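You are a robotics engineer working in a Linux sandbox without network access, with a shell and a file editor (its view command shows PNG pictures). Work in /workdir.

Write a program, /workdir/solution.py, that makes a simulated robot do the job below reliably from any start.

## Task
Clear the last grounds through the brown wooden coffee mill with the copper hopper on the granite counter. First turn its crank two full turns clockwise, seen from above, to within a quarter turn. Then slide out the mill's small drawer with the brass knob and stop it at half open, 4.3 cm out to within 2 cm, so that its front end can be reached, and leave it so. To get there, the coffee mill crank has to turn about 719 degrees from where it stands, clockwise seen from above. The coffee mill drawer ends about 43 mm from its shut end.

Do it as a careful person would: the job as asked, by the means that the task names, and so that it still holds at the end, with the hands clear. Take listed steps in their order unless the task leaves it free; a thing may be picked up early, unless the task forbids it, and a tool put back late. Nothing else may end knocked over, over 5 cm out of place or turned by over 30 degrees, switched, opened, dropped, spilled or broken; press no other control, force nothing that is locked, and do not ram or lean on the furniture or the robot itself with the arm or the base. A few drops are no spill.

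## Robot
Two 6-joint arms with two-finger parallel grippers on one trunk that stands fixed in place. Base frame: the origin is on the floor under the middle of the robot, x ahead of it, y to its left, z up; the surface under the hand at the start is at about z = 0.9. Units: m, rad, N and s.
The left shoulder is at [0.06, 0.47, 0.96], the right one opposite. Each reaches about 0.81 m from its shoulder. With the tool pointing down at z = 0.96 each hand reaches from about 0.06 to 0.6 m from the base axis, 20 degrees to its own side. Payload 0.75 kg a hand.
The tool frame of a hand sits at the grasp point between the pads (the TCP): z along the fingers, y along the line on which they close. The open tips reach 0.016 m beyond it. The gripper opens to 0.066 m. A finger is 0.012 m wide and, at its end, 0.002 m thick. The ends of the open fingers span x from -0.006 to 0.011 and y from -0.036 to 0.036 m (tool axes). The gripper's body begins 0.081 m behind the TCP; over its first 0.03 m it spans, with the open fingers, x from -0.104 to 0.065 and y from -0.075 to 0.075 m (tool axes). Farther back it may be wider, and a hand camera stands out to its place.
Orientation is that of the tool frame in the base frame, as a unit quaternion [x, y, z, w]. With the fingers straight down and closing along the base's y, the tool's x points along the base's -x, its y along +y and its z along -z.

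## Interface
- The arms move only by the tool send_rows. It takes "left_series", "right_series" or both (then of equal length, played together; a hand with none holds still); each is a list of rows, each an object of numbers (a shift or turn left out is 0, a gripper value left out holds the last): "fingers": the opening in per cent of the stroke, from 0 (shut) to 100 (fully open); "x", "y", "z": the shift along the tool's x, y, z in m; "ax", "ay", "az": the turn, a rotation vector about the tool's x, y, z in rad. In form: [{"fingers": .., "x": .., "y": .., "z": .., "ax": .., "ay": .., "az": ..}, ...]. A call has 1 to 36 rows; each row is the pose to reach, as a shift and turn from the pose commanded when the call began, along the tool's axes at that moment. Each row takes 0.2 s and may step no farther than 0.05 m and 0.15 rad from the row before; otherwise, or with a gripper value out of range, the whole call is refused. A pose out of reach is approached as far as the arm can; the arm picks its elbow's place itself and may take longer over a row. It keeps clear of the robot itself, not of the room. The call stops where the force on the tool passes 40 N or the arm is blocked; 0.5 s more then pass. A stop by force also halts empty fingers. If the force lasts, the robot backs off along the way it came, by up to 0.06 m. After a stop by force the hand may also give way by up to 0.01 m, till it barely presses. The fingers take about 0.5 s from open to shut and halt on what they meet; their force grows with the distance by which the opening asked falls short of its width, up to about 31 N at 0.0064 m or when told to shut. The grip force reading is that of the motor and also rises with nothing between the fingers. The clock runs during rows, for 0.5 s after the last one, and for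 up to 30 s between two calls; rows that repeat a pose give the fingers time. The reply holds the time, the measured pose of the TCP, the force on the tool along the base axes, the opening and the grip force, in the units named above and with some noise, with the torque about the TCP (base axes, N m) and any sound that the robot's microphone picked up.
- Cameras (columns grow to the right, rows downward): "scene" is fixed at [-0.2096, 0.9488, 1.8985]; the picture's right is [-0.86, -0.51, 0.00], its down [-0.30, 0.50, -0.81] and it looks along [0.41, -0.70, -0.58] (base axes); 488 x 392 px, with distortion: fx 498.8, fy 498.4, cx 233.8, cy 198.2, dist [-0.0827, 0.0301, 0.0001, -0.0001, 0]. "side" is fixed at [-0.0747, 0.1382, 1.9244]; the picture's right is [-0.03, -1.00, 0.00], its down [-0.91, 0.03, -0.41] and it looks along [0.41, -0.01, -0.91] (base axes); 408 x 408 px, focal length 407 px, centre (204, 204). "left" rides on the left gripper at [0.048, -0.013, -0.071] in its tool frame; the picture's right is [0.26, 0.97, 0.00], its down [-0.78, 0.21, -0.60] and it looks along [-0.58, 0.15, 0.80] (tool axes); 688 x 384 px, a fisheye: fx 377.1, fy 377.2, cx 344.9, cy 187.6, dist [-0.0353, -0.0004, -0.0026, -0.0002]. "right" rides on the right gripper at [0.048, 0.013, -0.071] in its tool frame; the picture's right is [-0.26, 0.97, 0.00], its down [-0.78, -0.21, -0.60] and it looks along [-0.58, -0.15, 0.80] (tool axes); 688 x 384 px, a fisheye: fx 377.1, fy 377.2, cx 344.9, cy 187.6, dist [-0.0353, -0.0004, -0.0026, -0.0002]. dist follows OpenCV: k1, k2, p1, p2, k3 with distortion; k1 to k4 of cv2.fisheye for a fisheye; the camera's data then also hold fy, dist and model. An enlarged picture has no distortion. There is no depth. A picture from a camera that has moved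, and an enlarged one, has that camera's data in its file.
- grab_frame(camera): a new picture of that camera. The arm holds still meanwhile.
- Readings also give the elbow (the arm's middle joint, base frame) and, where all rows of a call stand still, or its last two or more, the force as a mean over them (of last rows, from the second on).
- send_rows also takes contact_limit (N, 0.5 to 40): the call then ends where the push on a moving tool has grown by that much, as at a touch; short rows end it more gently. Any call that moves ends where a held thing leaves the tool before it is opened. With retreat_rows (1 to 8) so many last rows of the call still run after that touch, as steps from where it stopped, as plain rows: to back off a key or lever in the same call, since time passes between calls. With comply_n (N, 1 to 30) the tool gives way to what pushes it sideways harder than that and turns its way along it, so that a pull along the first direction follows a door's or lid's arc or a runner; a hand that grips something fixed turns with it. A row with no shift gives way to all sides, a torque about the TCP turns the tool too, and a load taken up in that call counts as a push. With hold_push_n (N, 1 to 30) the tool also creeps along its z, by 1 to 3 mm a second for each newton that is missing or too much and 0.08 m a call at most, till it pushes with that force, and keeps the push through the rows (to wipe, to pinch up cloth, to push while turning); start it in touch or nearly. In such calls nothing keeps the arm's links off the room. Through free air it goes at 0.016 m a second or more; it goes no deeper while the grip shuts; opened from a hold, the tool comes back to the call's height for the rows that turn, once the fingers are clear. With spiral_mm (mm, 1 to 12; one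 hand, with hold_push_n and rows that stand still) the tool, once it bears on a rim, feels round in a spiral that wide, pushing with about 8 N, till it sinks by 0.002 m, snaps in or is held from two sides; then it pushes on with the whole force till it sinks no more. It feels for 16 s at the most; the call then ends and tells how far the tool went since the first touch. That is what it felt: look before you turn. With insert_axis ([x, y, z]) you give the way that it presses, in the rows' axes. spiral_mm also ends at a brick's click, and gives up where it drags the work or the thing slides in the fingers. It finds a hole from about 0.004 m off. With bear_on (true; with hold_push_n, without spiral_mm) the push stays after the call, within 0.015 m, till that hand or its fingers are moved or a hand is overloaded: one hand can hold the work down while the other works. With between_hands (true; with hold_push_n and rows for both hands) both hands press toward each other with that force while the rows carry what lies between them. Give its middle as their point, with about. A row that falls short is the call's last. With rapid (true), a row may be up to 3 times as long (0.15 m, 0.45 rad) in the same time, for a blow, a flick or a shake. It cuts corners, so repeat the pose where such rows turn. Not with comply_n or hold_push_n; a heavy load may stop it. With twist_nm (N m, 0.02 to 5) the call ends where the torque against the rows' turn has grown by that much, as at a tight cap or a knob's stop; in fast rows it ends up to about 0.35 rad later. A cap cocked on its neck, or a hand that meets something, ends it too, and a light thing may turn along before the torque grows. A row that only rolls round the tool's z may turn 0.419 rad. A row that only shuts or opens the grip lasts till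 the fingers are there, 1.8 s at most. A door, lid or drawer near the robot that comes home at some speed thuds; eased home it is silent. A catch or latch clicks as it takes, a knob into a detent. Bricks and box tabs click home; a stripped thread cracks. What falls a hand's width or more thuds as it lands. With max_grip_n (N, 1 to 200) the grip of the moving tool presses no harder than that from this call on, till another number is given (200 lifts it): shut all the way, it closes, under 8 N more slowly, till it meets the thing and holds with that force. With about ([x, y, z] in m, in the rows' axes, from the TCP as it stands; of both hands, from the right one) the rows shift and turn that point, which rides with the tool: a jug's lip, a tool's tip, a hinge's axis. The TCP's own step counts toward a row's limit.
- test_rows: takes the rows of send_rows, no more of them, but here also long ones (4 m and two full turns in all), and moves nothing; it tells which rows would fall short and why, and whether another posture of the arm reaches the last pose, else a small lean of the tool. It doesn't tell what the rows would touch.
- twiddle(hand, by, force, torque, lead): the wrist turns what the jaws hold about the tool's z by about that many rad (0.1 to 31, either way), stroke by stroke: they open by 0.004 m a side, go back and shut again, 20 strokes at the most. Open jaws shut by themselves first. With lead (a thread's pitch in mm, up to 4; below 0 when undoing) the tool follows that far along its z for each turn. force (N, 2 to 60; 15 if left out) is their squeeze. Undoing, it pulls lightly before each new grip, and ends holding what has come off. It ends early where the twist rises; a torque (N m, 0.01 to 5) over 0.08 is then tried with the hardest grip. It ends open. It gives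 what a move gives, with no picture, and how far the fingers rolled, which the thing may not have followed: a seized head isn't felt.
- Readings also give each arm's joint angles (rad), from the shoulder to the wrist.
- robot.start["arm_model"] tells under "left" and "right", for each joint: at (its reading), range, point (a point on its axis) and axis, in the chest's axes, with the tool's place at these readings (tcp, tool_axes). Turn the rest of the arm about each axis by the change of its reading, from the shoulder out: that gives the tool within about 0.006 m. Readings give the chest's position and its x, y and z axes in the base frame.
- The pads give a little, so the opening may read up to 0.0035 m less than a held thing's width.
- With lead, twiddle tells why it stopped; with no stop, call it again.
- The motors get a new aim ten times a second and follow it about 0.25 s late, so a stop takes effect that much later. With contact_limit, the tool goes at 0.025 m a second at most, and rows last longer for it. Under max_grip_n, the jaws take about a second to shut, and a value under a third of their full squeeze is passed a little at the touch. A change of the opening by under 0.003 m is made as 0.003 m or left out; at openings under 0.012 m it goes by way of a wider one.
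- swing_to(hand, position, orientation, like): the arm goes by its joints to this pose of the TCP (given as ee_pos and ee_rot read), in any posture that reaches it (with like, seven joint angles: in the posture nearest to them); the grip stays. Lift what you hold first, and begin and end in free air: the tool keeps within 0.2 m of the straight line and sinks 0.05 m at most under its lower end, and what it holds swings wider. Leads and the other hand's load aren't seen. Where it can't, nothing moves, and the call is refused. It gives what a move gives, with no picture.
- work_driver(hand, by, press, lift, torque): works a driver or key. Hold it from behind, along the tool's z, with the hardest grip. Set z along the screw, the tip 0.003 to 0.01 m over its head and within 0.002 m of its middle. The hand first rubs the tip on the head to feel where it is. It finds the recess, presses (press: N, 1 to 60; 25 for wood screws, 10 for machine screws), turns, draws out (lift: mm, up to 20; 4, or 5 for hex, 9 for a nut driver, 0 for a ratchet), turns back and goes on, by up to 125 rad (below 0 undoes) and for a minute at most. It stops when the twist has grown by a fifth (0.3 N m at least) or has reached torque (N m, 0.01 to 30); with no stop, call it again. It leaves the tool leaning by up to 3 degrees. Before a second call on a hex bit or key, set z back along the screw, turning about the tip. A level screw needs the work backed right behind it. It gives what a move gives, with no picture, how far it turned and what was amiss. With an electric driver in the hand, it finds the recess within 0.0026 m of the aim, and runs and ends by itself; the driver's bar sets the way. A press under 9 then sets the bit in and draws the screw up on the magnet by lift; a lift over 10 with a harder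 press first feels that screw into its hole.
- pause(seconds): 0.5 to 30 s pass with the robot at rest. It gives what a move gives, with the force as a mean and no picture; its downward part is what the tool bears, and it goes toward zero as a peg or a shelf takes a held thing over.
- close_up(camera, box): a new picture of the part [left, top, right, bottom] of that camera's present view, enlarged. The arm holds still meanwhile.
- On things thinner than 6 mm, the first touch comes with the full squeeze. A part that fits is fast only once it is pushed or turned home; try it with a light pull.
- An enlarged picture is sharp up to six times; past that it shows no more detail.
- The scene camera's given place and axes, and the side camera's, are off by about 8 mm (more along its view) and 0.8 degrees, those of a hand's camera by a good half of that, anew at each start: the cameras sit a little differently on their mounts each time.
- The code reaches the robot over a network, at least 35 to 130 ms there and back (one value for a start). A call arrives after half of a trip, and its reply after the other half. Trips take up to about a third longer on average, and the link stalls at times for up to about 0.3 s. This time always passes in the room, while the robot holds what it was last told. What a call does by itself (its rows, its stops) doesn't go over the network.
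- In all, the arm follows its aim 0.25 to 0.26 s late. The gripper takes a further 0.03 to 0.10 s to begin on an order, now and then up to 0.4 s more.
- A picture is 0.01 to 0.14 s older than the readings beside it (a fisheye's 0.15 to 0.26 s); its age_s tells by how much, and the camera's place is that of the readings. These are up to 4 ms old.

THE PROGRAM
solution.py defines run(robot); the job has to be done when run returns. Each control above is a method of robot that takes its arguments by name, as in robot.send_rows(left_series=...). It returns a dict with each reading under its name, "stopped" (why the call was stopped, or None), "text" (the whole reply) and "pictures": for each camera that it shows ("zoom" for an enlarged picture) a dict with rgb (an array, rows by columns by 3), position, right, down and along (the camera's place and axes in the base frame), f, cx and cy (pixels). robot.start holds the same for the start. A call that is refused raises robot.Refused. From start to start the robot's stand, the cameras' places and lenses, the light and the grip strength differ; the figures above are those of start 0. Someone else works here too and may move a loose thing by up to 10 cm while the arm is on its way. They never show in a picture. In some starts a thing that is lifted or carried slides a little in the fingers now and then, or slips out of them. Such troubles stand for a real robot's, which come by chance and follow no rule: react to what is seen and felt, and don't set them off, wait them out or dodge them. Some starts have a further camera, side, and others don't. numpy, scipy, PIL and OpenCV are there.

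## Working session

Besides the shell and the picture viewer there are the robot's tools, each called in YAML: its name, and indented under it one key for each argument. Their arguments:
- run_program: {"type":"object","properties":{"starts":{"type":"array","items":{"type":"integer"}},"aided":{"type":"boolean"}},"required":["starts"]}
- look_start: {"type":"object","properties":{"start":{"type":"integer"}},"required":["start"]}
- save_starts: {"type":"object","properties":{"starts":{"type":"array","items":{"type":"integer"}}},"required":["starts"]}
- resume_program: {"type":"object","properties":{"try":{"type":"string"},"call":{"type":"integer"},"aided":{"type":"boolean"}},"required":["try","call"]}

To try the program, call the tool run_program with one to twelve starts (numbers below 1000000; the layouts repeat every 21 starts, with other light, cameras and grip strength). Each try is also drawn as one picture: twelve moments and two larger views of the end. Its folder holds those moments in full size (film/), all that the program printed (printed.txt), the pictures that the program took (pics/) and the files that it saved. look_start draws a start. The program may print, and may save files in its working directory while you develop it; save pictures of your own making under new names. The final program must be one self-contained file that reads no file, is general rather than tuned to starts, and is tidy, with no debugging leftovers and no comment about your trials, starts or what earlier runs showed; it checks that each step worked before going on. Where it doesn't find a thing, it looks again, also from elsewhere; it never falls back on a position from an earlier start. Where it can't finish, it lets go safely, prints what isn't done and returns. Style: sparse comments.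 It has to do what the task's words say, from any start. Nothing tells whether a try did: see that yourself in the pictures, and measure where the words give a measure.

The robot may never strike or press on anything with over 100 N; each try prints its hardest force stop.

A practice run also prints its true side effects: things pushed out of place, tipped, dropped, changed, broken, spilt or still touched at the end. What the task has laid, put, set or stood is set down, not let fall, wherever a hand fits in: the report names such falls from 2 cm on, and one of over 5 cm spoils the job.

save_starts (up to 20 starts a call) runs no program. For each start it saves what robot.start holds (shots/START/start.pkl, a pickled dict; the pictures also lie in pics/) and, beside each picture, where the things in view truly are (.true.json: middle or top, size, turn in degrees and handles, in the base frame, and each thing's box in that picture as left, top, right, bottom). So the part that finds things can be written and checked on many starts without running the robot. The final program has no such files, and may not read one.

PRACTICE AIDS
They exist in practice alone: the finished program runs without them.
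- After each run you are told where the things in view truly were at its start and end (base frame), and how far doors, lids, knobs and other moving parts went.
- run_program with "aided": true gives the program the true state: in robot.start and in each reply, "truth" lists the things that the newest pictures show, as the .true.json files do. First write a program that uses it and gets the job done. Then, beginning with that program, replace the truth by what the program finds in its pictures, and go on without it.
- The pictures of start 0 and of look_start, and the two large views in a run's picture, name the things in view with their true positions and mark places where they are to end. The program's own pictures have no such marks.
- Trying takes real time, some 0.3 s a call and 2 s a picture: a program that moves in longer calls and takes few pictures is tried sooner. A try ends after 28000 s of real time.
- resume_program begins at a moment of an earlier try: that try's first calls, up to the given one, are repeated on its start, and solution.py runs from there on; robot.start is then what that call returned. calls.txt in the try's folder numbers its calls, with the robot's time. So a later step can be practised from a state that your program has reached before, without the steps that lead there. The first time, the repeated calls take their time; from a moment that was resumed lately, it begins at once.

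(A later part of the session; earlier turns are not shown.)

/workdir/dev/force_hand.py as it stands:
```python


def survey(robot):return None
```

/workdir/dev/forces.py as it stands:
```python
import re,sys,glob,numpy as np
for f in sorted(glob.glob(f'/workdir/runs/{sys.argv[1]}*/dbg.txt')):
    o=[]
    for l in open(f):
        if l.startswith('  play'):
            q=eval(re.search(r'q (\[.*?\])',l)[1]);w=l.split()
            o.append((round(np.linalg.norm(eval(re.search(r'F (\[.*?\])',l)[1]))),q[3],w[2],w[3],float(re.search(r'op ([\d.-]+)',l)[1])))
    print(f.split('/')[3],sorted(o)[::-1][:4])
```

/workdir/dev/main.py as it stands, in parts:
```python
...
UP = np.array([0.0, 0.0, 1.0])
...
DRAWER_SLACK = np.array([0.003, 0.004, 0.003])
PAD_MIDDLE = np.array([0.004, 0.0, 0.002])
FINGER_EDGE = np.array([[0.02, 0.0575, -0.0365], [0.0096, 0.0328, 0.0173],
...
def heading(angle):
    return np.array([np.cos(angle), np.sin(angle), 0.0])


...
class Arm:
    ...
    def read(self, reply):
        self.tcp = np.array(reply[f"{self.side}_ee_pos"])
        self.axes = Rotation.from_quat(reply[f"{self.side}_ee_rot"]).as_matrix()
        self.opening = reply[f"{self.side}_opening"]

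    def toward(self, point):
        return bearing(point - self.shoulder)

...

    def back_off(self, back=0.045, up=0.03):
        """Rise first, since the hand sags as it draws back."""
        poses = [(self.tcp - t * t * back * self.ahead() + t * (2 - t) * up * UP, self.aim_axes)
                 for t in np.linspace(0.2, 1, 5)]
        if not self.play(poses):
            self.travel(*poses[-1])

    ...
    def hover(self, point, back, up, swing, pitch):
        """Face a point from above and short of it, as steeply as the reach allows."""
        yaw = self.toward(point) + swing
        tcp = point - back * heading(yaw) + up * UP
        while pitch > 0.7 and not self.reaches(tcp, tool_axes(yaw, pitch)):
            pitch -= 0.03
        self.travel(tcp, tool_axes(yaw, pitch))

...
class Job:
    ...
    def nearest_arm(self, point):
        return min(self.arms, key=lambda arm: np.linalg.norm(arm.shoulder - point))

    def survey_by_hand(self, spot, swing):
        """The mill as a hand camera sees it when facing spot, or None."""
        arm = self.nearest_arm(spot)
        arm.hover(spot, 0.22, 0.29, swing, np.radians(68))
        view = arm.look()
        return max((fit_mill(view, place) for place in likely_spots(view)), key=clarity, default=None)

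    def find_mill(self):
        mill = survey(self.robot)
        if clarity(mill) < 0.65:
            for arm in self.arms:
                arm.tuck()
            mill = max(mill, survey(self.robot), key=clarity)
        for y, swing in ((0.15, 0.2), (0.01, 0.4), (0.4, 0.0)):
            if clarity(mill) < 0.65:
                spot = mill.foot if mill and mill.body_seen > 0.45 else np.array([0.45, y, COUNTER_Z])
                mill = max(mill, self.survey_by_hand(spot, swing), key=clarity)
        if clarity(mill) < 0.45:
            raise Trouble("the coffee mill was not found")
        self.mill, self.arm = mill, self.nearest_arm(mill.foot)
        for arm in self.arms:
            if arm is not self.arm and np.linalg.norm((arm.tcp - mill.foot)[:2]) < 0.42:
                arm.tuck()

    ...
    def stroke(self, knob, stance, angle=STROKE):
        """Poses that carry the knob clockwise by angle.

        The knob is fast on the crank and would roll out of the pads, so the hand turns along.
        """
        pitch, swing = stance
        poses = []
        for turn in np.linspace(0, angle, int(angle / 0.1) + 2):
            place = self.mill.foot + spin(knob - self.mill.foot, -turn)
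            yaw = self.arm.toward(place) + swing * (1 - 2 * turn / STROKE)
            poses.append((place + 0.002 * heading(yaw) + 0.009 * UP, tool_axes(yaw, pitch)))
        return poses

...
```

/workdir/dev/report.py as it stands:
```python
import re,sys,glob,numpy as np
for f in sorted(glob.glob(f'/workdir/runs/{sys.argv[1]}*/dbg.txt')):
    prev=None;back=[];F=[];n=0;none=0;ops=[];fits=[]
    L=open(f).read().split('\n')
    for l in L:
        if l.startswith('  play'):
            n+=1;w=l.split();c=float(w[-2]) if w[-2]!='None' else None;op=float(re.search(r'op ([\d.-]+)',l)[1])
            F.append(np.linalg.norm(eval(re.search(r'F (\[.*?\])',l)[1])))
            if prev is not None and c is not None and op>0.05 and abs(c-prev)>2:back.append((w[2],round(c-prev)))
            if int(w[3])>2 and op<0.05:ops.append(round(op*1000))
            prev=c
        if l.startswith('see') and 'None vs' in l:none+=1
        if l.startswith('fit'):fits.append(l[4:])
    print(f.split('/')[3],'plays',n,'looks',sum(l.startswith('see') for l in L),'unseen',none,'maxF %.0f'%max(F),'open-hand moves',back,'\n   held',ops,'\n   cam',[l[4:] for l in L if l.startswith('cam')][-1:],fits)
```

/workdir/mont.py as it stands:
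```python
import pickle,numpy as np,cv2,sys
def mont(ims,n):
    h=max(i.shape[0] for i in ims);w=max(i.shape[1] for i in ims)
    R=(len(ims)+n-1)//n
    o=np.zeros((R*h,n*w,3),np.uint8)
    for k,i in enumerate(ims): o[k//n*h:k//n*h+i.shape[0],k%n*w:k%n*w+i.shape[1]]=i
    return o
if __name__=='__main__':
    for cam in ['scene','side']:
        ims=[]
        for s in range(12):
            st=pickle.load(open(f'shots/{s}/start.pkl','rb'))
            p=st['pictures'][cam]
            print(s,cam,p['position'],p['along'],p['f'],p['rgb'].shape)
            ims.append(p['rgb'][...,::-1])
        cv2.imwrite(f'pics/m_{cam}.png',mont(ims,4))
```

```bash
cd /workdir && python3 dev/report.py 009; python3 dev/forces.py 009; for s in 25 46; do grep -B6 -A5 '^!!' runs/009_start$s/dbg.txt | cut -c1-190; echo; done; grep -h stance runs/009_start{25,53}/dbg.txt | tr -d '\n' | sed 's/stance//g'
```

```text
009_start25 plays 122 looks 33 unseen 0 maxF 36 open-hand moves [] 
   held [23, 23, 23, 23, 23, 23, 23, 23, 23, 24, 23, 23, 23] 
   cam ['[ 1.6  3.9 -7.7] 0.7559236'] ['[461.2  26.4 900. ] 178.0 -90.0 0.66 0.98']
009_start26 plays 127 looks 37 unseen 0 maxF 25 open-hand moves [] 
   held [23, 23, 22, 24, 24, 24, 23, 23, 23, 24, 24, 24] 
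   cam ['[-0.4 -3.6 -0.5] 0.7093552'] ['[459.3 135.6 900. ] 178.3 -85.3 0.51 0.97', '[459.6 116.8 900. ] 216.7 -79.3 0.47 0.99', '[428.5 100.4 900. ] 180.6 -128.0 0.69 0.00', '[427.3 101.3 900. ] 180.6 -77.1 0.69 0.00', '[425.1 108.8 900. ] 180.6 -91.8 0.74 0.00', '[418.3 110.  900. ] 180.6 -77.1 0.75 0.00', '[434.4 104.5 900. ] 180.0 -87.8 0.68 0.50', '[435.  103.2 900. ] 180.6 -87.8 0.68 0.49']
009_start31 plays 139 looks 46 unseen 0 maxF 32 open-hand moves [] 
   held [26, 26, 24, 26, 24, 26, 25, 25, 24, 26, 23, 24] 
   cam ['[-3.1  3.4  1.2] 0.7063136'] ['[446.1   0.7 900. ] 206.4 -85.7 0.37 0.99', '[446.1  14.1 900. ] 184.0 -87.5 0.56 0.95', '[449.5 -12.4 900. ] 151.1 -87.8 0.24 1.00', '[628.5 129.  900. ] 223.5 -137.6 0.07 0.00', '[393.1  68.1 900. ] 174.8 -77.5 0.69 0.90', '[391.9  72.1 900. ] 184.3 -82.1 0.69 0.94']
009_start46 plays 136 looks 35 unseen 0 maxF 37 open-hand moves [] 
   held [25, 25, 23, 24, 23, 23, 23, 24, 25, 24, 23, 23, 24] 
   cam ['[-0.4 -0.8 -2.9] 0.7631688'] ['[464.3  21.4 900. ] 179.7 -91.4 0.84 0.96']
009_start53 plays 114 looks 34 unseen 0 maxF 33 open-hand moves [('65.5', -8)] 
   held [24, 23, 23, 24, 22, 22, 23, 23, 23, 24, 22, 22] 
   cam ['[-1.1  2.1  0.9] 0.74616724'] ['[520.   49.7 900. ] 173.7 -98.6 0.75 0.96']
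009_start74 plays 111 looks 32 unseen 0 maxF 33 open-hand moves [('144.6', -4)] 
   held [23, 23, 23, 24, 23, 22, 25, 24, 23, 24, 23, 23] 
   cam ['[ 6.4 -2.  -4.7] 0.754413'] ['[499.2  41.7 900. ] 174.6 -96.4 0.82 0.91']
009_start25 [(36, 0.981, '178.1', '3', 0.023), (36, 0.716, '13.0', '1', 0.066), (35, 0.974, '86.2', '12', 0.0228), (35, 0.799, '59.9', '12', 0.0228)]
009_start26 [(25, 1.129, '84.5', '5', 0.066), (25, 1.037, '166.4', '1', 0.0658), (24, 1.136, '167.9', '5', 0.0658), (24, 1.079, '89.6', '1', 0.066)]
009_start31 [(32, 1.054, '193.3', '9', 0.0236), (30, 0.942, '181.4', '5', 0.0657), (30, 0.834, '187.8', '1', 0.0657), (29, 1.876, '222.7', '1', 0.0163)]
009_start46 [(37, 0.7, '161.7', '1', 0.0655), (35, 0.927, '91.0', '12', 0.023), (35, 0.738, '169.6', '2', 0.0246), (35, 0.703, '13.2', '1', 0.0659)]
009_start53 [(33, 0.812, '148.6', '5', 0.0658), (33, 0.792, '65.5', '5', 0.0659), (33, 0.674, '83.8', '1', 0.0657), (32, 0.724, '82.9', '1', 0.0657)]
009_start74 [(33, 0.834, '74.9', '5', 0.0659), (32, 0.862, '61.1', '5', 0.0657), (32, 0.826, '159.0', '5', 0.0659), (32, 0.819, '144.6', '5', 0.0659)]
see beech 0.035 [4.2 6.3 0.7] vs true [ 1.7 -1.4  2. ]
  play l 163.1 1 None tcp [ 526.9  -17.7 1101.4] err [-1.5 -0.3 -6.6] F [-19.5, 24.4, -12.2] op 0.0655 q [0.902, 0.632, 0.0, 0.778, -0.442, 0.859, 0.527] 668.4 0.0
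  play l 163.9 1 None tcp [ 528.2  -18.4 1108.1] err [-1.8 -1.4 -6.4] F [-19.9, 25.2, -12.0] op 0.0655 q [0.902, 0.646, 0.0, 0.73, -0.428, 0.888, 0.506] 668.4 0.0
see beech 0.016 [-1.2 -2.  -2.1] vs true [ 0.5 -3.4 -0.1]
turned 667.8 668.4 foot [456.9  36.  901.3]
  play l 165.4 2 0 tcp [ 528.9  -18.4 1108.9] err [-1.1 -1.4 -5.6] F [-12.8, 15.9, -0.7] op 0.024 q [0.901, 0.649, 0.0, 0.723, -0.426, 0.89, 0.499] 667.0 0.0
!! left ['stops so far: 1, the hardest at 40 N', 'stopped in row 9 (left hand): the force on the tool passed its limit at 40 N (the readings are from after the stop); the commanded pose is n
  play l 167.8 10 None tcp [ 481.1  -54.7 1105.8] err [0. 0. 0.] F [-1.9, 2.7, -3.8] op 0.0228 q [0.871, 0.55, 0.0, 0.918, 0.126, 0.689, -0.171] 704.3 0.0
  play l 169.3 1 100 tcp [ 481.1  -53.8 1104.8] err [ 0.   0.9 -1. ] F [-10.5, 10.1, -5.9] op 0.0658 q [0.869, 0.552, 0.0, 0.918, 0.127, 0.696, -0.175] 704.1 0.0
  play l 170.9 5 None tcp [ 459.5  -20.2 1121.6] err [  3.6  -3.7 -13.2] F [17.3, -20.5, 8.1] op 0.0658 q [0.859, 0.389, 0.0, 1.117, 0.147, 0.674, -0.197] 704.1 0.0
stance [34. 18.]
  play l 172.6 1 None tcp [ 444.1  -21.4 1133.1] err [0.6 4.1 5.8] F [-11.3, 21.9, -9.4] op 0.0658 q [1.021, 0.396, 0.0, 1.073, -0.518, 0.805, 0.637] 704.1 0.0

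see beech 0.035 [ 4.4  8.4 -0.2] vs true [0.6 0.  1.1]
  play l 167.4 1 None tcp [ 526.9  -13.1 1100.4] err [-3.4 -0.2 -6.7] F [-18.6, 23.8, -11.0] op 0.0655 q [0.899, 0.607, 0.0, 0.826, -0.457, 0.834, 0.541] 665.8 0.0
  play l 168.2 1 None tcp [ 531.   -13.8 1107.9] err [-2.8 -1.  -5.8] F [-20.7, 24.7, -11.9] op 0.0655 q [0.895, 0.634, 0.0, 0.757, -0.436, 0.871, 0.511] 665.8 0.0
see beech 0.016 [-0.4 -2.6 -0.9] vs true [ 0.2 -2.6  0.1]
turned 665.0 665.8 foot [457.   36.5 901.2]
  play l 169.6 2 0 tcp [ 531.   -14.4 1107.1] err [-2.8 -1.6 -6.6] F [-22.5, 26.1, -6.8] op 0.0246 q [0.894, 0.642, 0.0, 0.738, -0.422, 0.887, 0.497] 664.0 0.0
!! left ['stops so far: 1, the hardest at 40 N', 'stopped in row 9 (left hand): the force on the tool passed its limit at 40 N (the readings are from after the stop); the commanded pose is n
  play l 171.9 10 None tcp [ 476.9  -55.4 1103.7] err [0. 0. 0.] F [-14.9, 15.0, -11.6] op 0.023 q [0.866, 0.55, 0.0, 0.92, 0.18, 0.705, -0.234] 706.9 0.0
  play l 172.9 1 100 tcp [ 479.4  -54.3 1103.9] err [2.5 1.1 0.2] F [-3.0, 4.0, 0.0] op 0.0655 q [0.864, 0.552, 0.0, 0.918, 0.168, 0.702, -0.22] 706.6 0.0
  play l 174.5 5 None tcp [ 460.8  -19.4 1119.2] err [  5.2  -3.3 -14.7] F [17.8, -21.0, 8.1] op 0.0655 q [0.848, 0.394, 0.0, 1.114, 0.187, 0.682, -0.246] 706.6 0.0
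stance [34. 25.]
  play l 176.5 1 None tcp [ 440.4  -25.9 1132.3] err [3.3 4.5 5.1] F [-11.1, 22.2, -10.6] op 0.0655 q [1.073, 0.45, 0.0, 0.993, -0.656, 0.922, 0.817] 706.6 0.0

 [37. 25.] [40. 25.] [40. 25.] [40. 25.] [34. 18.] [34. 18.] [40. 25.] [40. 25.] [40. 25.] [40. 25.] [34. 18.] [34. 18.] [34. 18.] [34. 25.] [37. 25.] [40. 25.] [40. 25.] [40. 25.] [31. 10.] [32. 18.] [34. 25.] [40. 25.] [40. 25.] [40. 25.] [31. 10.] [31. 10.] [34. 25.]
```

```bash
cd /workdir && tail -24 runs/009_start31/dbg.txt | sed 's/ q \[.*\]//' | cut -c1-150; grep -B3 "play l 65.5" runs/009_start53/dbg.txt | sed 's/ q \[.*\]//'; ls runs/009_start26/pics | grep png | head -12; python3 - <<'E'
import sys,glob;sys.path[:0]=['/workdir','/workdir/dev']
import cv2
from mont import mont
ims=[]
for r,n in(('009_start26',3),('008_start25',2),('008_start32',2),('009_start31',1),('008_start19',1)):
    for f in sorted(glob.glob(f'runs/{r}/pics/*left.png'))[:n]:ims.append(cv2.resize(cv2.imread(f)[::-1,::-1],None,fx=.62,fy=.62,interpolation=cv2.INTER_AREA))
cv2.imwrite('pics/a.png',mont(ims,3))
E
```

```text
  play l 205.8 1 None tcp [ 270.6   76.  1154.9] err [ -0.2  -7.7 -12.7] F [3.8, -18.1, 5.6] op 0.0661 722.4 0.0
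  play l 208.6 1 None tcp [270.2  84.8 964.3] err [-0.6  1.1  1.7] F [-0.8, -2.9, 5.8] op 0.0661 722.4 0.0
see brass 0.04 [-12.7   6.6  -6.6] vs true [ -6.3  33.1 -14. ]
  play l 210.3 1 None tcp [307.9  86.2 937.8] err [-0.6  0.4  2.4] F [-1.3, -2.3, 5.3] op 0.0661 722.4 0.0
see brass 0.025 [13.5 -2.   4.2] vs true [ 7.2 31.1 -9.8]
  play l 212.0 1 None tcp [349.5  85.8 937.1] err [-2.4  4.7 -2.5] F [-5.7, 13.3, 2.1] op 0.0661 722.4 -0.0
  play l 212.8 1 None tcp [350.2  80.3 937.7] err [-4.   4.  -4.4] F [-10.1, 16.0, 1.1] op 0.0661 722.4 -0.0
  play l 213.6 1 None tcp [350.   79.6 937.7] err [-5.9  2.5 -6.2] F [-10.6, 15.5, -0.7] op 0.0661 722.4 -0.0
  play l 214.3 1 None tcp [350.   79.6 937.5] err [-7.7  1.1 -8.3] F [-10.1, 10.5, -1.6] op 0.0661 722.4 -0.0
  play l 215.2 1 None tcp [350.1  79.4 937.2] err [ -9.5  -0.6 -10.7] F [-11.5, 5.4, -0.3] op 0.0661 722.4 -0.0
see brass 0.016 [ 2.  -6.1  2.8] vs true [ 9.2 25.  -7. ]
  play l 216.1 1 None tcp [350.2  75.8 940.4] err [-13.1   0.2 -12.7] F [-15.7, 14.2, -3.5] op 0.0661 722.4 -0.0
  play l 216.8 1 None tcp [350.4  72.8 943.3] err [-16.6  -1.9 -11.9] F [-20.6, 17.1, -2.0] op 0.0661 722.4 -0.0
see brass 0.016 [-0.6 -1.6  0.3] vs true [ 8.6 23.4 -6.7]
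  play l 218.4 2 0 tcp [355.7  73.1 945.6] err [-11.3  -1.6  -9.6] F [-13.7, 16.3, -0.4] op 0.0163 722.4 -0.0
  play l 219.7 1 None tcp [347.7  73.3 945.9] err [ 0.6 -3.2 -9.3] F [8.3, -18.1, -0.3] op 0.0163 722.4 0.0078
  play l 221.3 1 None tcp [327.7  72.6 945.7] err [ 0.6 -5.7 -9.5] F [7.3, -24.6, 0.0] op 0.016 722.4 0.0284
  play l 222.7 1 None tcp [311.2  72.  945.8] err [-0.8 -7.7 -9.4] F [7.9, -28.1, -0.3] op 0.0163 722.4 0.0448
  play l 223.6 1 None tcp [310.9  71.8 945.7] err [-0.3 -0.2 -0.1] F [1.0, -1.3, 4.2] op 0.0163 722.4 0.045
  play l 224.8 1 100 tcp [309.2  71.7 944.6] err [-2.  -0.3 -1.2] F [-2.0, 8.5, 3.7] op 0.0657 722.4 0.0408
see brass 0.02 [ 2.7 -4.5 -0.2] vs true [ 8.3 23.9 -6.9]
  play l 226.5 5 None tcp [266.6  74.8 960.7] err [  2.1  -1.7 -13.9] F [3.6, -16.7, -4.1] op 0.0657 722.4 0.0408
  play l 229.9 5 None tcp [ 256.3   70.3 1163. ] err [ -0.4  -5.6 -17. ] F [0.5, 0.3, -9.0] op 0.0657 722.4 0.0408
Crank turned 721 degrees, drawer out 41 mm.
  play l 59.3 2 0 tcp [ 517.3  139.1 1100.4] err [-1.1  1.6 -4.8] F [-12.7, 12.9, -1.0] op 0.0246 186.1 0.0
  play l 62.3 12 None tcp [ 581.7   71.  1106. ] err [-0.6 -0.2  2.5] F [-24.6, 13.0, -3.1] op 0.0235 248.7 0.0
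  play l 63.8 1 100 tcp [ 582.4   70.9 1099.4] err [ 0.1 -0.3 -4.1] F [-25.0, 13.4, -11.6] op 0.0659 248.9 0.0
  play l 65.5 5 None tcp [ 569.3  107.2 1107.4] err [  5.   -4.9 -22. ] F [27.7, -14.0, 10.7] op 0.0659 241.3 0.0
000_left.png
000_right.png
000_scene.png
000_side.png
001_scene.png
002_zoom.png
005_scene.png
006_zoom.png
008_left.png
011_left.png
013_left.png
016_left.png
```

View /workdir/pics/a.png

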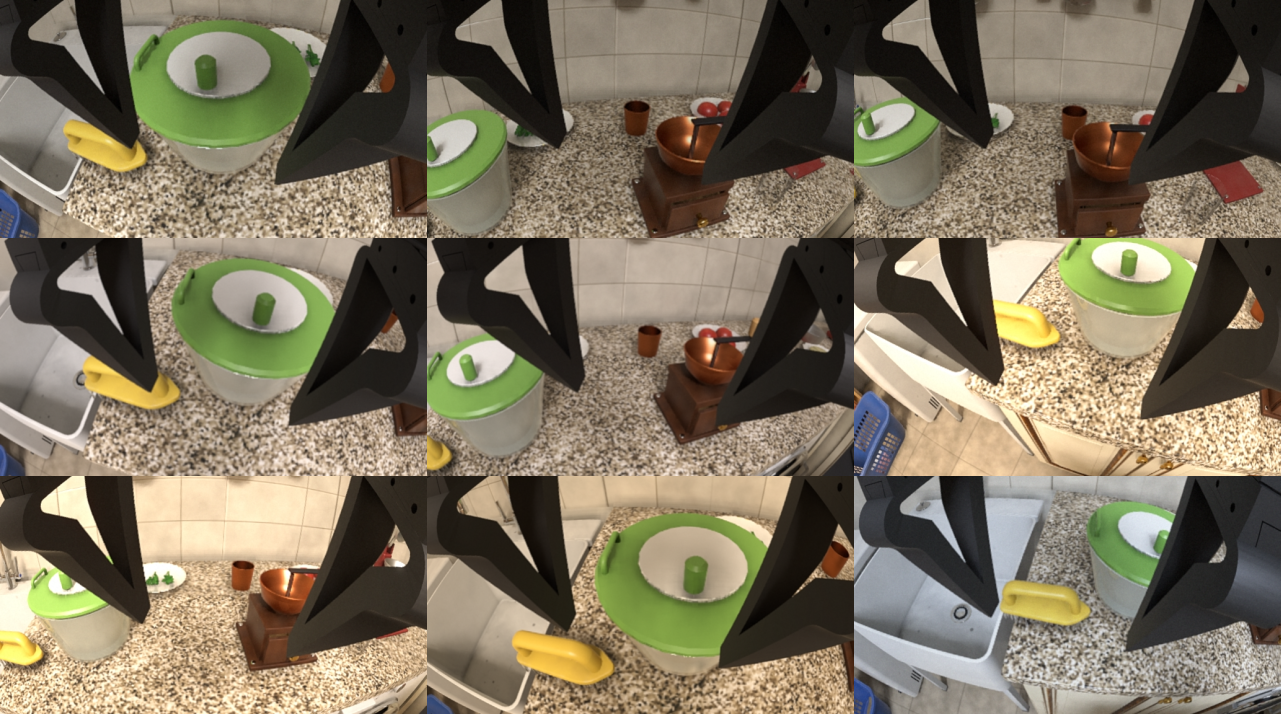

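```bash
cd /workdir && python3 - <<'E'
s=open('dev/main.py').read()
def rep(a,b):
    global s
    assert s.count(a)==1,(s.count(a),a)
    s=s.replace(a,b)
rep("PAD_MIDDLE = np.array([0.004, 0.0, 0.002])","PAD_MIDDLE = np.array([0.004, 0.0, 0.0045])")
rep("0.002 * heading(yaw) + 0.009 * UP","0.002 * heading(yaw) + 0.011 * UP")
rep("def back_off(self, back=0.045, up=0.03)","def back_off(self, back=0.045, up=0.036)")
rep('''        """The mill as a hand camera sees it when facing spot, or None."""
        arm = self.nearest_arm(spot)
        arm.hover(spot, 0.22, 0.29, swing, np.radians(68))
''','''        """The mill as a hand camera sees it with spot between the fingers, or None."""
        arm = self.nearest_arm(spot)
        aside = heading(arm.toward(spot) + swing - np.copysign(np.pi / 2, arm.shoulder[1]))
        arm.hover(spot + 0.08 * aside, 0.25, 0.29, swing, np.radians(70))
''')
rep("((0.15, 0.2), (0.01, 0.4), (0.4, 0.0))","((0.15, 0.35), (0.01, 0.55), (0.4, 0.1))")
open('dev/main.py','w').write(s)
E
cat dev/main.py dev/dbg.py dev/force_hand.py > solution.py
```

```text
(no output)
```

run_program:
  starts: [31,53,51,44]
  aided: true

```text
start 31: the program ran to its end; ended at 229 s after 191 calls; force stops 1, the hardest at 40 N; side effects: none; picture: runs/010_start31/film.png
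truly, at the start (base frame, m): coffee mill crank middle [0.429, -0.021, 1.089], turned to 1.0 degrees (shut 0.0, open 360.0); coffee mill drawer middle [0.399, 0.052, 0.938], slid to 0.0 (shut 0.0, open 0.085); herb spinner crank middle [0.454, 0.455, 1.053], turned to -0.0 degrees (shut 0.0, open 360.0); herb spinner lid middle [0.462, 0.456, 1.039], turned to -0.0 degrees (shut 0.0, open 100.0); herb spinner basket middle [0.462, 0.455, 0.955], turned to -0.0 degrees (shut 0.0, open 360.0); herb spinner middle [0.462, 0.455, 0.965], turned -178.0 degrees; scrubbing brush middle [0.356, 0.625, 0.942], turned -88.0 degrees; pomegranate press lever middle [0.483, -0.325, 1.25], turned to -0.0 degrees (shut 0.0, open 65.0); juice glass middle [0.385, -0.138, 0.943], turned -178.0 degrees
truly, at the end (base frame, m): coffee mill crank middle [0.443, -0.019, 1.089], turned to 709.9 degrees (shut 0.0, open 360.0); coffee mill drawer middle [0.357, 0.051, 0.938], slid to 0.0422 (shut 0.0, open 0.085); pomegranate press lever middle [0.483, -0.325, 1.25], turned to -0.0 degrees (shut 0.0, open 65.0); juice glass middle [0.385, -0.138, 0.943], turned -178.0 degrees
truly, parts that move: coffee mill crank turns from 0 (shut) to 360 (open) degrees: 1 at the start, 0.9 to 709.9 on the way, 709.9 at the end; coffee mill drawer slides from 0 (shut) to 85 (open) mm: 0 at the start, 0 to 42.3 on the way, 42.2 at the end; herb spinner crank turns from 0 (shut) to 360 (open) degrees: -0 at the start, -0 to -0 on the way, -0 at the end; herb spinner lid turns from 0 (shut) to 100 (open) degrees: -0 at the start, -0 to -0 on the way, -0 at the end; herb spinner basket turns from 0 (shut) to 360 (open) degrees: -0 at the start, -0 to -0 on the way, -0 at the end; pomegranate press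 lever turns from 0 (shut) to 65 (open) degrees: -0 at the start, -0 to -0 on the way, -0 at the end; tumble dryer water tank slides from 0 (shut) to 200 (open) mm: 0 at the start, 0 to 0 on the way, 0 at the end
!! left ['stops so far: 1, the hardest at 40 N', 'stopped in row 11 (left hand): the force on the tool passed its limit at 40 N (the readings are from after the stop); the commanded pose is now the measured one']
Crank turned 710 degrees, drawer out 42 mm.

start 53: the program ran to its end; ended at 211 s after 150 calls; force stops 0; side effects: none; picture: runs/010_start53/film.png
truly, at the start (base frame, m): coffee mill crank middle [0.484, -0.022, 1.089], turned to 1.0 degrees (shut 0.0, open 360.0); coffee mill drawer middle [0.466, 0.055, 0.938], slid to 0.0 (shut 0.0, open 0.085); herb spinner crank middle [0.582, 0.444, 1.053], turned to -0.0 degrees (shut 0.0, open 360.0); pomegranate press lever middle [0.49, -0.33, 1.25], turned to -0.0 degrees (shut 0.0, open 65.0); herb spinner lid middle [0.59, 0.444, 1.039], turned to -0.0 degrees (shut 0.0, open 100.0); juice glass middle [0.422, -0.131, 0.943], turned 173.0 degrees; scrubbing brush middle [0.511, 0.627, 0.942], turned -97.0 degrees; herb spinner basket middle [0.59, 0.443, 0.955], turned to -0.0 degrees (shut 0.0, open 360.0); herb spinner middle [0.59, 0.443, 0.965], turned 173.0 degrees
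truly, at the end (base frame, m): coffee mill crank middle [0.492, -0.022, 1.089], turned to 715.1 degrees (shut 0.0, open 360.0); coffee mill drawer middle [0.423, 0.06, 0.938], slid to 0.043 (shut 0.0, open 0.085); juice glass middle [0.422, -0.131, 0.943], turned 173.0 degrees; pomegranate press lever middle [0.49, -0.33, 1.25], turned to -0.0 degrees (shut 0.0, open 65.0)
truly, parts that move: coffee mill crank turns from 0 (shut) to 360 (open) degrees: 1 at the start, 1 to 715.1 on the way, 715.1 at the end; coffee mill drawer slides from 0 (shut) to 85 (open) mm: 0 at the start, 0 to 43 on the way, 43 at the end; herb spinner crank turns from 0 (shut) to 360 (open) degrees: -0 at the start, -0 to -0 on the way, -0 at the end; pomegranate press lever turns from 0 (shut) to 65 (open) degrees: -0 at the start, -0 to -0 on the way, -0 at the end; herb spinner lid turns from 0 (shut) to 100 (open) degrees: -0 at the start, -0 to -0 on the way, -0 at the end; herb spinner basket turns from 0 (shut) to 360 (open) degrees: -0 at the start, -0 to -0 on the way, -0 at the end; tumble dryer water tank slides from 0 (shut) to 200 (open) mm: 0 at the start, 0 to 0 on the way, 0 at the end
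Crank turned 714 degrees, drawer out 44 mm.

start 51: the program ran to its end; ended at 212 s after 159 calls; force stops 0; side effects: none; picture: runs/010_start51/film.png
truly, at the start (base frame, m): coffee mill crank middle [0.513, 0.033, 1.089], turned to 1.0 degrees (shut 0.0, open 360.0); coffee mill drawer middle [0.492, 0.109, 0.938], slid to 0.0 (shut 0.0, open 0.085); green sponge middle [0.354, -0.602, 0.915]; pomegranate press lever middle [0.531, -0.275, 1.25], turned to -0.0 degrees (shut 0.0, open 65.0); herb qutab middle [0.544, -0.614, 0.911]; qutab plate middle [0.541, -0.647, 0.909], turned 176.0 degrees; juice glass middle [0.456, -0.079, 0.943], turned 176.0 degrees; herb qutab middle [0.538, -0.681, 0.911]; tumble dryer program dial middle [0.343, -0.306, 0.776], turned to -0.0 degrees (shut 0.0, open 315.0)
truly, at the end (base frame, m): coffee mill crank middle [0.512, 0.033, 1.089], turned to 722.4 degrees (shut 0.0, open 360.0); coffee mill drawer middle [0.448, 0.112, 0.938], slid to 0.0435 (shut 0.0, open 0.085); green sponge middle [0.354, -0.602, 0.915]; juice glass middle [0.456, -0.079, 0.943], turned 176.0 degrees; pomegranate press lever middle [0.531, -0.275, 1.25], turned to -0.0 degrees (shut 0.0, open 65.0); herb qutab middle [0.544, -0.614, 0.911]; qutab plate middle [0.541, -0.647, 0.909], turned 176.0 degrees; tumble dryer program dial middle [0.343, -0.306, 0.776], turned to -0.0 degrees (shut 0.0, open 315.0); herb qutab middle [0.538, -0.681, 0.911]
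truly, parts that move: coffee mill crank turns from 0 (shut) to 360 (open) degrees: 1 at the start, 1 to 722.4 on the way, 722.4 at the end; coffee mill drawer slides from 0 (shut) to 85 (open) mm: 0 at the start, 0 to 43.5 on the way, 43.5 at the end; pomegranate press lever turns from 0 (shut) to 65 (open) degrees: -0 at the start, -0 to -0 on the way, -0 at the end; tumble dryer program dial turns from 0 (shut) to 315 (open) degrees: -0 at the start, -0 to -0 on the way, -0 at the end; tumble dryer water tank slides from 0 (shut) to 200 (open) mm: 0 at the start, 0 to 0 on the way, 0 at the end; herb spinner crank turns from 0 (shut) to 360 (open) degrees: -0 at the start, -0 to -0 on the way, -0 at the end; herb spinner lid turns from 0 (shut) to 100 (open) degrees: -0 at the start, -0 to -0 on the way, -0 at the end; herb spinner basket turns from 0 (shut) to 360 (open) degrees: -0 at the start, -0 to -0 on the way, -0 at the end
Crank turned 721 degrees, drawer out 45 mm.

start 44: the program ran to its end; ended at 214 s after 149 calls; force stops 0; side effects: none; picture: runs/010_start44/film.png
truly, at the start (base frame, m): coffee mill crank middle [0.424, 0.063, 1.089], turned to 1.0 degrees (shut 0.0, open 360.0); coffee mill drawer middle [0.393, 0.136, 0.938], slid to 0.0 (shut 0.0, open 0.085); herb spinner crank middle [0.445, 0.539, 1.053], turned to -0.0 degrees (shut 0.0, open 360.0); herb spinner lid middle [0.453, 0.54, 1.039], turned to -0.0 degrees (shut 0.0, open 100.0); herb spinner middle [0.453, 0.539, 0.965], turned -177.0 degrees; green sponge middle [0.346, -0.587, 0.915]; pomegranate press lever middle [0.481, -0.24, 1.25], turned to -0.0 degrees (shut 0.0, open 65.0); scrubbing brush middle [0.345, 0.708, 0.942], turned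 -87.0 degrees; herb qutab middle [0.536, -0.574, 0.911]; qutab plate middle [0.538, -0.608, 0.909], turned -177.0 degrees; herb qutab middle [0.539, -0.641, 0.911]; tumble dryer program dial middle [0.298, -0.294, 0.776], turned to -0.0 degrees (shut 0.0, open 315.0)
truly, at the end (base frame, m): coffee mill crank middle [0.424, 0.063, 1.089], turned to 721.1 degrees (shut 0.0, open 360.0); coffee mill drawer middle [0.35, 0.134, 0.938], slid to 0.0431 (shut 0.0, open 0.085); green sponge middle [0.346, -0.587, 0.915]; pomegranate press lever middle [0.481, -0.24, 1.25], turned to -0.0 degrees (shut 0.0, open 65.0); juice glass middle [0.381, -0.055, 0.943], turned -177.0 degrees; herb qutab middle [0.536, -0.574, 0.911]; qutab plate middle [0.538, -0.608, 0.909], turned -177.0 degrees; herb qutab middle [0.539, -0.641, 0.911]; tumble dryer program dial middle [0.298, -0.294, 0.776], turned to -0.0 degrees (shut 0.0, open 315.0)
truly, parts that move: coffee mill crank turns from 0 (shut) to 360 (open) degrees: 1 at the start, 1 to 721.1 on the way, 721.1 at the end; coffee mill drawer slides from 0 (shut) to 85 (open) mm: 0 at the start, 0 to 43.1 on the way, 43.1 at the end; herb spinner crank turns from 0 (shut) to 360 (open) degrees: -0 at the start, -0 to -0 on the way, -0 at the end; herb spinner lid turns from 0 (shut) to 100 (open) degrees: -0 at the start, -0 to -0 on the way, -0 at the end; pomegranate press lever turns from 0 (shut) to 65 (open) degrees: -0 at the start, -0 to -0 on the way, -0 at the end; tumble dryer program dial turns from 0 (shut) to 315 (open) degrees: -0 at the start, -0 to -0 on the way, -0 at the end; tumble dryer water tank slides from 0 (shut) to 200 (open) mm: 0 at the start, 0 to 0 on the way, 0 at the end; herb spinner basket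 turns from 0 (shut) to 360 (open) degrees: -0 at the start, -0 to -0 on the way, -0 at the end
Crank turned 719 degrees, drawer out 44 mm.
```

```bash
cd /workdir && python3 dev/report.py 010; grep -B4 -A3 '^!!' runs/010_start31/dbg.txt | sed 's/ q \[.*\]//' | cut -c1-150; grep -A1 -E "^  play l [0-9.]+ 2 0 " runs/010_start31/dbg.txt | grep -v -e "--" | grep -vE "^  play l [0-9.]+ 2 0 " | sed 's/ q \[.*\]//' | cut -c1-150;  tail -17 runs/010_start31/dbg.txt | sed 's/ q \[.*\]//' | cut -c1-150
```

```text
010_start31 plays 143 looks 47 unseen 0 maxF 30 open-hand moves [] 
   held [26, 24, 24, 25, 26, 24, 24, 25, 26, 24, 26, 23] 
   cam ['[-3.2  3.4  1.2] 0.77765524'] ['[383.3  77.7 900. ] 186.9 -79.3 0.68 0.92', '[369.1  84.2 900. ] 186.3 -80.0 0.68 0.93']
010_start44 plays 115 looks 33 unseen 0 maxF 21 open-hand moves [] 
   held [25, 23, 24, 25, 24, 25, 23, 23, 24, 24, 24, 24] 
   cam ['[3.  4.5 6.7] 0.7055864'] ['[418.3 126.7 900. ] 181.4 -89.3 0.80 0.91', '[415.8 126.8 900. ] 182.0 -18.7 0.80 0.00', '[401. 128. 900.] 182.0 -18.0 0.81 0.00']
010_start51 plays 121 looks 37 unseen 0 maxF 32 open-hand moves [] 
   held [26, 26, 24, 25, 23, 22, 24, 26, 24, 25, 23, 22] 
   cam ['[-5.2  8.   2.8] 0.7329275'] ['[510.3  88.2 900. ] 172.6 -97.2 0.81 0.87', '[497.1  90.7 900. ] 173.1 -57.8 0.82 0.00', '[512.2  87.5 900. ] 172.6 -97.5 0.81 0.88']
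010_start53 plays 116 looks 33 unseen 0 maxF 33 open-hand moves [] 
   held [22, 26, 24, 24, 22, 23, 25, 23, 23, 25, 22, 23] 
   cam ['[-0.9  2.4  0.1] 0.7418759'] ['[468.4  50.  900. ] 173.4 -91.1 0.78 0.91', '[463.9  51.5 900. ] 173.4 -91.4 0.78 0.90', '[476.1  48.1 900. ] 174.3 -25.5 0.78 0.00']
  play l 90.8 1 None tcp [ 514.    17.3 1100.7] err [-3.5 -0.3 -5.9] F [-16.2, 21.5, -10.1] op 0.0654 306.9 0.0
see beech 0.016 [-3.2  0.3 -0.1] vs true [ 9.  15.  -7.4]
turned 306.1 306.9 foot [434.6  69.1 892.4]
  play l 92.3 2 0 tcp [ 514.8   16.8 1101.1] err [-2.7 -0.8 -5.5] F [-16.1, 20.5, -3.5] op 0.0236 305.1 0.0
!! left ['stops so far: 1, the hardest at 40 N', 'stopped in row 11 (left hand): the force on the tool passed its limit at 40 N (the readings are from
  play l 95.0 12 None tcp [ 479.7  -17.3 1105.7] err [0. 0. 0.] F [-8.8, 10.4, -11.7] op 0.0236 335.0 0.0
  play l 96.2 1 100 tcp [ 480.2  -16.5 1105.7] err [0.5 0.8 0. ] F [-3.0, 3.1, -1.3] op 0.0657 334.8 0.0
  play l 97.8 5 None tcp [ 455.8   14.1 1129.1] err [  6.7  -1.9 -12.6] F [16.1, -19.1, 9.0] op 0.0657 334.8 0.0
  play l 21.2 12 None tcp [ 356.1   13.3 1114.1] err [ 6.6 -0.3 12.5] F [10.8, -9.1, 15.9] op 0.0258 60.9 0.0
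  play l 35.4 12 None tcp [ 364.5  110.6 1113.2] err [ 2.9 -2.8 12.5] F [3.8, -10.9, 4.8] op 0.0239 132.1 0.0
  play l 50.2 12 None tcp [ 445.9  142.8 1113. ] err [-11.9  -8.9  12.8] F [-14.5, -1.1, 4.2] op 0.0243 190.7 0.0
  play l 65.0 12 None tcp [ 513.5   91.6 1113.5] err [-5.4 -1.9 14.3] F [-16.7, 8.6, 2.9] op 0.0251 249.8 0.0
  play l 80.9 12 None tcp [ 503.5   11.1 1114.1] err [ 3.6  2.8 14.3] F [-9.8, 6.6, 0.0] op 0.0255 306.8 0.0
!! left ['stops so far: 1, the hardest at 40 N', 'stopped in row 11 (left hand): the force on the tool passed its limit at 40 N (the readings are from
  play l 109.0 12 None tcp [ 379.7  -14.5 1113.1] err [-3.2 -6.8 12.9] F [10.7, -19.2, 14.2] op 0.0239 399.3 0.0
  play l 123.5 12 None tcp [ 348.3   83.8 1112.5] err [-2.  -2.3 12. ] F [4.1, -9.1, 9.0] op 0.0247 471.0 0.0
  play l 139.9 12 None tcp [ 413.3  142.7 1112.9] err [-15.5 -12.6  13. ] F [-14.4, -9.4, 0.6] op 0.0255 530.0 0.0
  play l 154.6 12 None tcp [ 495.7  118.4 1113.5] err [-9.6 -5.1 13.7] F [-20.1, 4.6, -0.1] op 0.0243 587.4 0.0
  play l 168.5 12 None tcp [ 516.8   42.9 1109. ] err [-0.4  3.4 11.3] F [-19.3, 12.6, -3.8] op 0.0258 644.6 0.0
  play l 184.9 12 None tcp [ 451.8  -29.8 1112.8] err [-6.2 -6.3 12.6] F [-12.3, 1.0, -1.8] op 0.0232 709.7 0.0
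  play l 218.7 1 None tcp [337.8  72.9 943.2] err [9.6 4.6 6.4] F [4.2, 2.4, 2.1] op 0.0171 709.9 0.0121
  play l 212.7 1 None tcp [344.1  76.9 942. ] err [4.7 1.1 9.5] F [1.8, -4.1, 5.0] op 0.0661 709.9 0.0
  play l 213.4 1 None tcp [343.9  77.7 940. ] err [ 4.6  0.8 10.4] F [1.3, -3.6, 5.6] op 0.0661 709.9 0.0
see brass 0.016 [ 5.3 -3.5  3.2] vs true [ 6.7 24.7 -8.5]
  play l 214.3 1 None tcp [346.   77.6 937.6] err [1.3 3.8 5.6] F [-6.1, 14.2, 1.4] op 0.0661 709.9 0.0
  play l 215.1 1 None tcp [349.5  73.7 942.5] err [1.4 3.  5.7] F [-5.2, 15.7, 1.2] op 0.0661 709.9 0.0
see brass 0.016 [ 0.5 -1.7  1.3] vs true [ 7.2 23.  -7.2]
  play l 217.1 2 0 tcp [350.2  73.5 943. ] err [2.1 2.8 6.2] F [-5.7, 15.3, -0.2] op 0.0171 709.9 0.0
  play l 218.7 1 None tcp [337.8  72.9 943.2] err [9.6 4.6 6.4] F [4.2, 2.4, 2.1] op 0.0171 709.9 0.0121
  play l 220.3 1 None tcp [320.9  72.2 943.1] err [12.5  6.3  6.3] F [5.5, -2.5, 5.4] op 0.0171 709.9 0.0289
  play l 221.5 1 None tcp [309.3  71.4 943.5] err [14.6  7.1  6.7] F [5.6, -4.6, 8.1] op 0.0171 709.9 0.0406
  play l 222.3 1 None tcp [307.6  71.5 943.4] err [15.   7.5  6.6] F [6.1, -3.5, 6.7] op 0.0171 709.9 0.0423
  play l 223.1 1 None tcp [307.8  71.6 943.3] err [ 0.2  0.1 -0.1] F [-0.9, -4.5, 0.4] op 0.0171 709.9 0.0423
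  play l 224.3 1 100 tcp [310.1  73.1 945.4] err [2.5 1.6 2. ] F [-1.2, 7.8, -0.1] op 0.0661 709.9 0.0422
see brass 0.02 [-0.3  4.  -0.5] vs true [ 6.7 22.9 -7.7]
  play l 226.0 5 None tcp [270.   69.3 968.8] err [  4.4   2.8 -12.6] F [1.3, 1.5, -8.4] op 0.0661 709.9 0.0422
  play l 229.2 5 None tcp [ 258.8   67.6 1174.3] err [-1.3 -0.2 -5.7] F [0.3, 9.3, -9.9] op 0.0661 709.9 0.0422
Crank turned 710 degrees, drawer out 42 mm.
```

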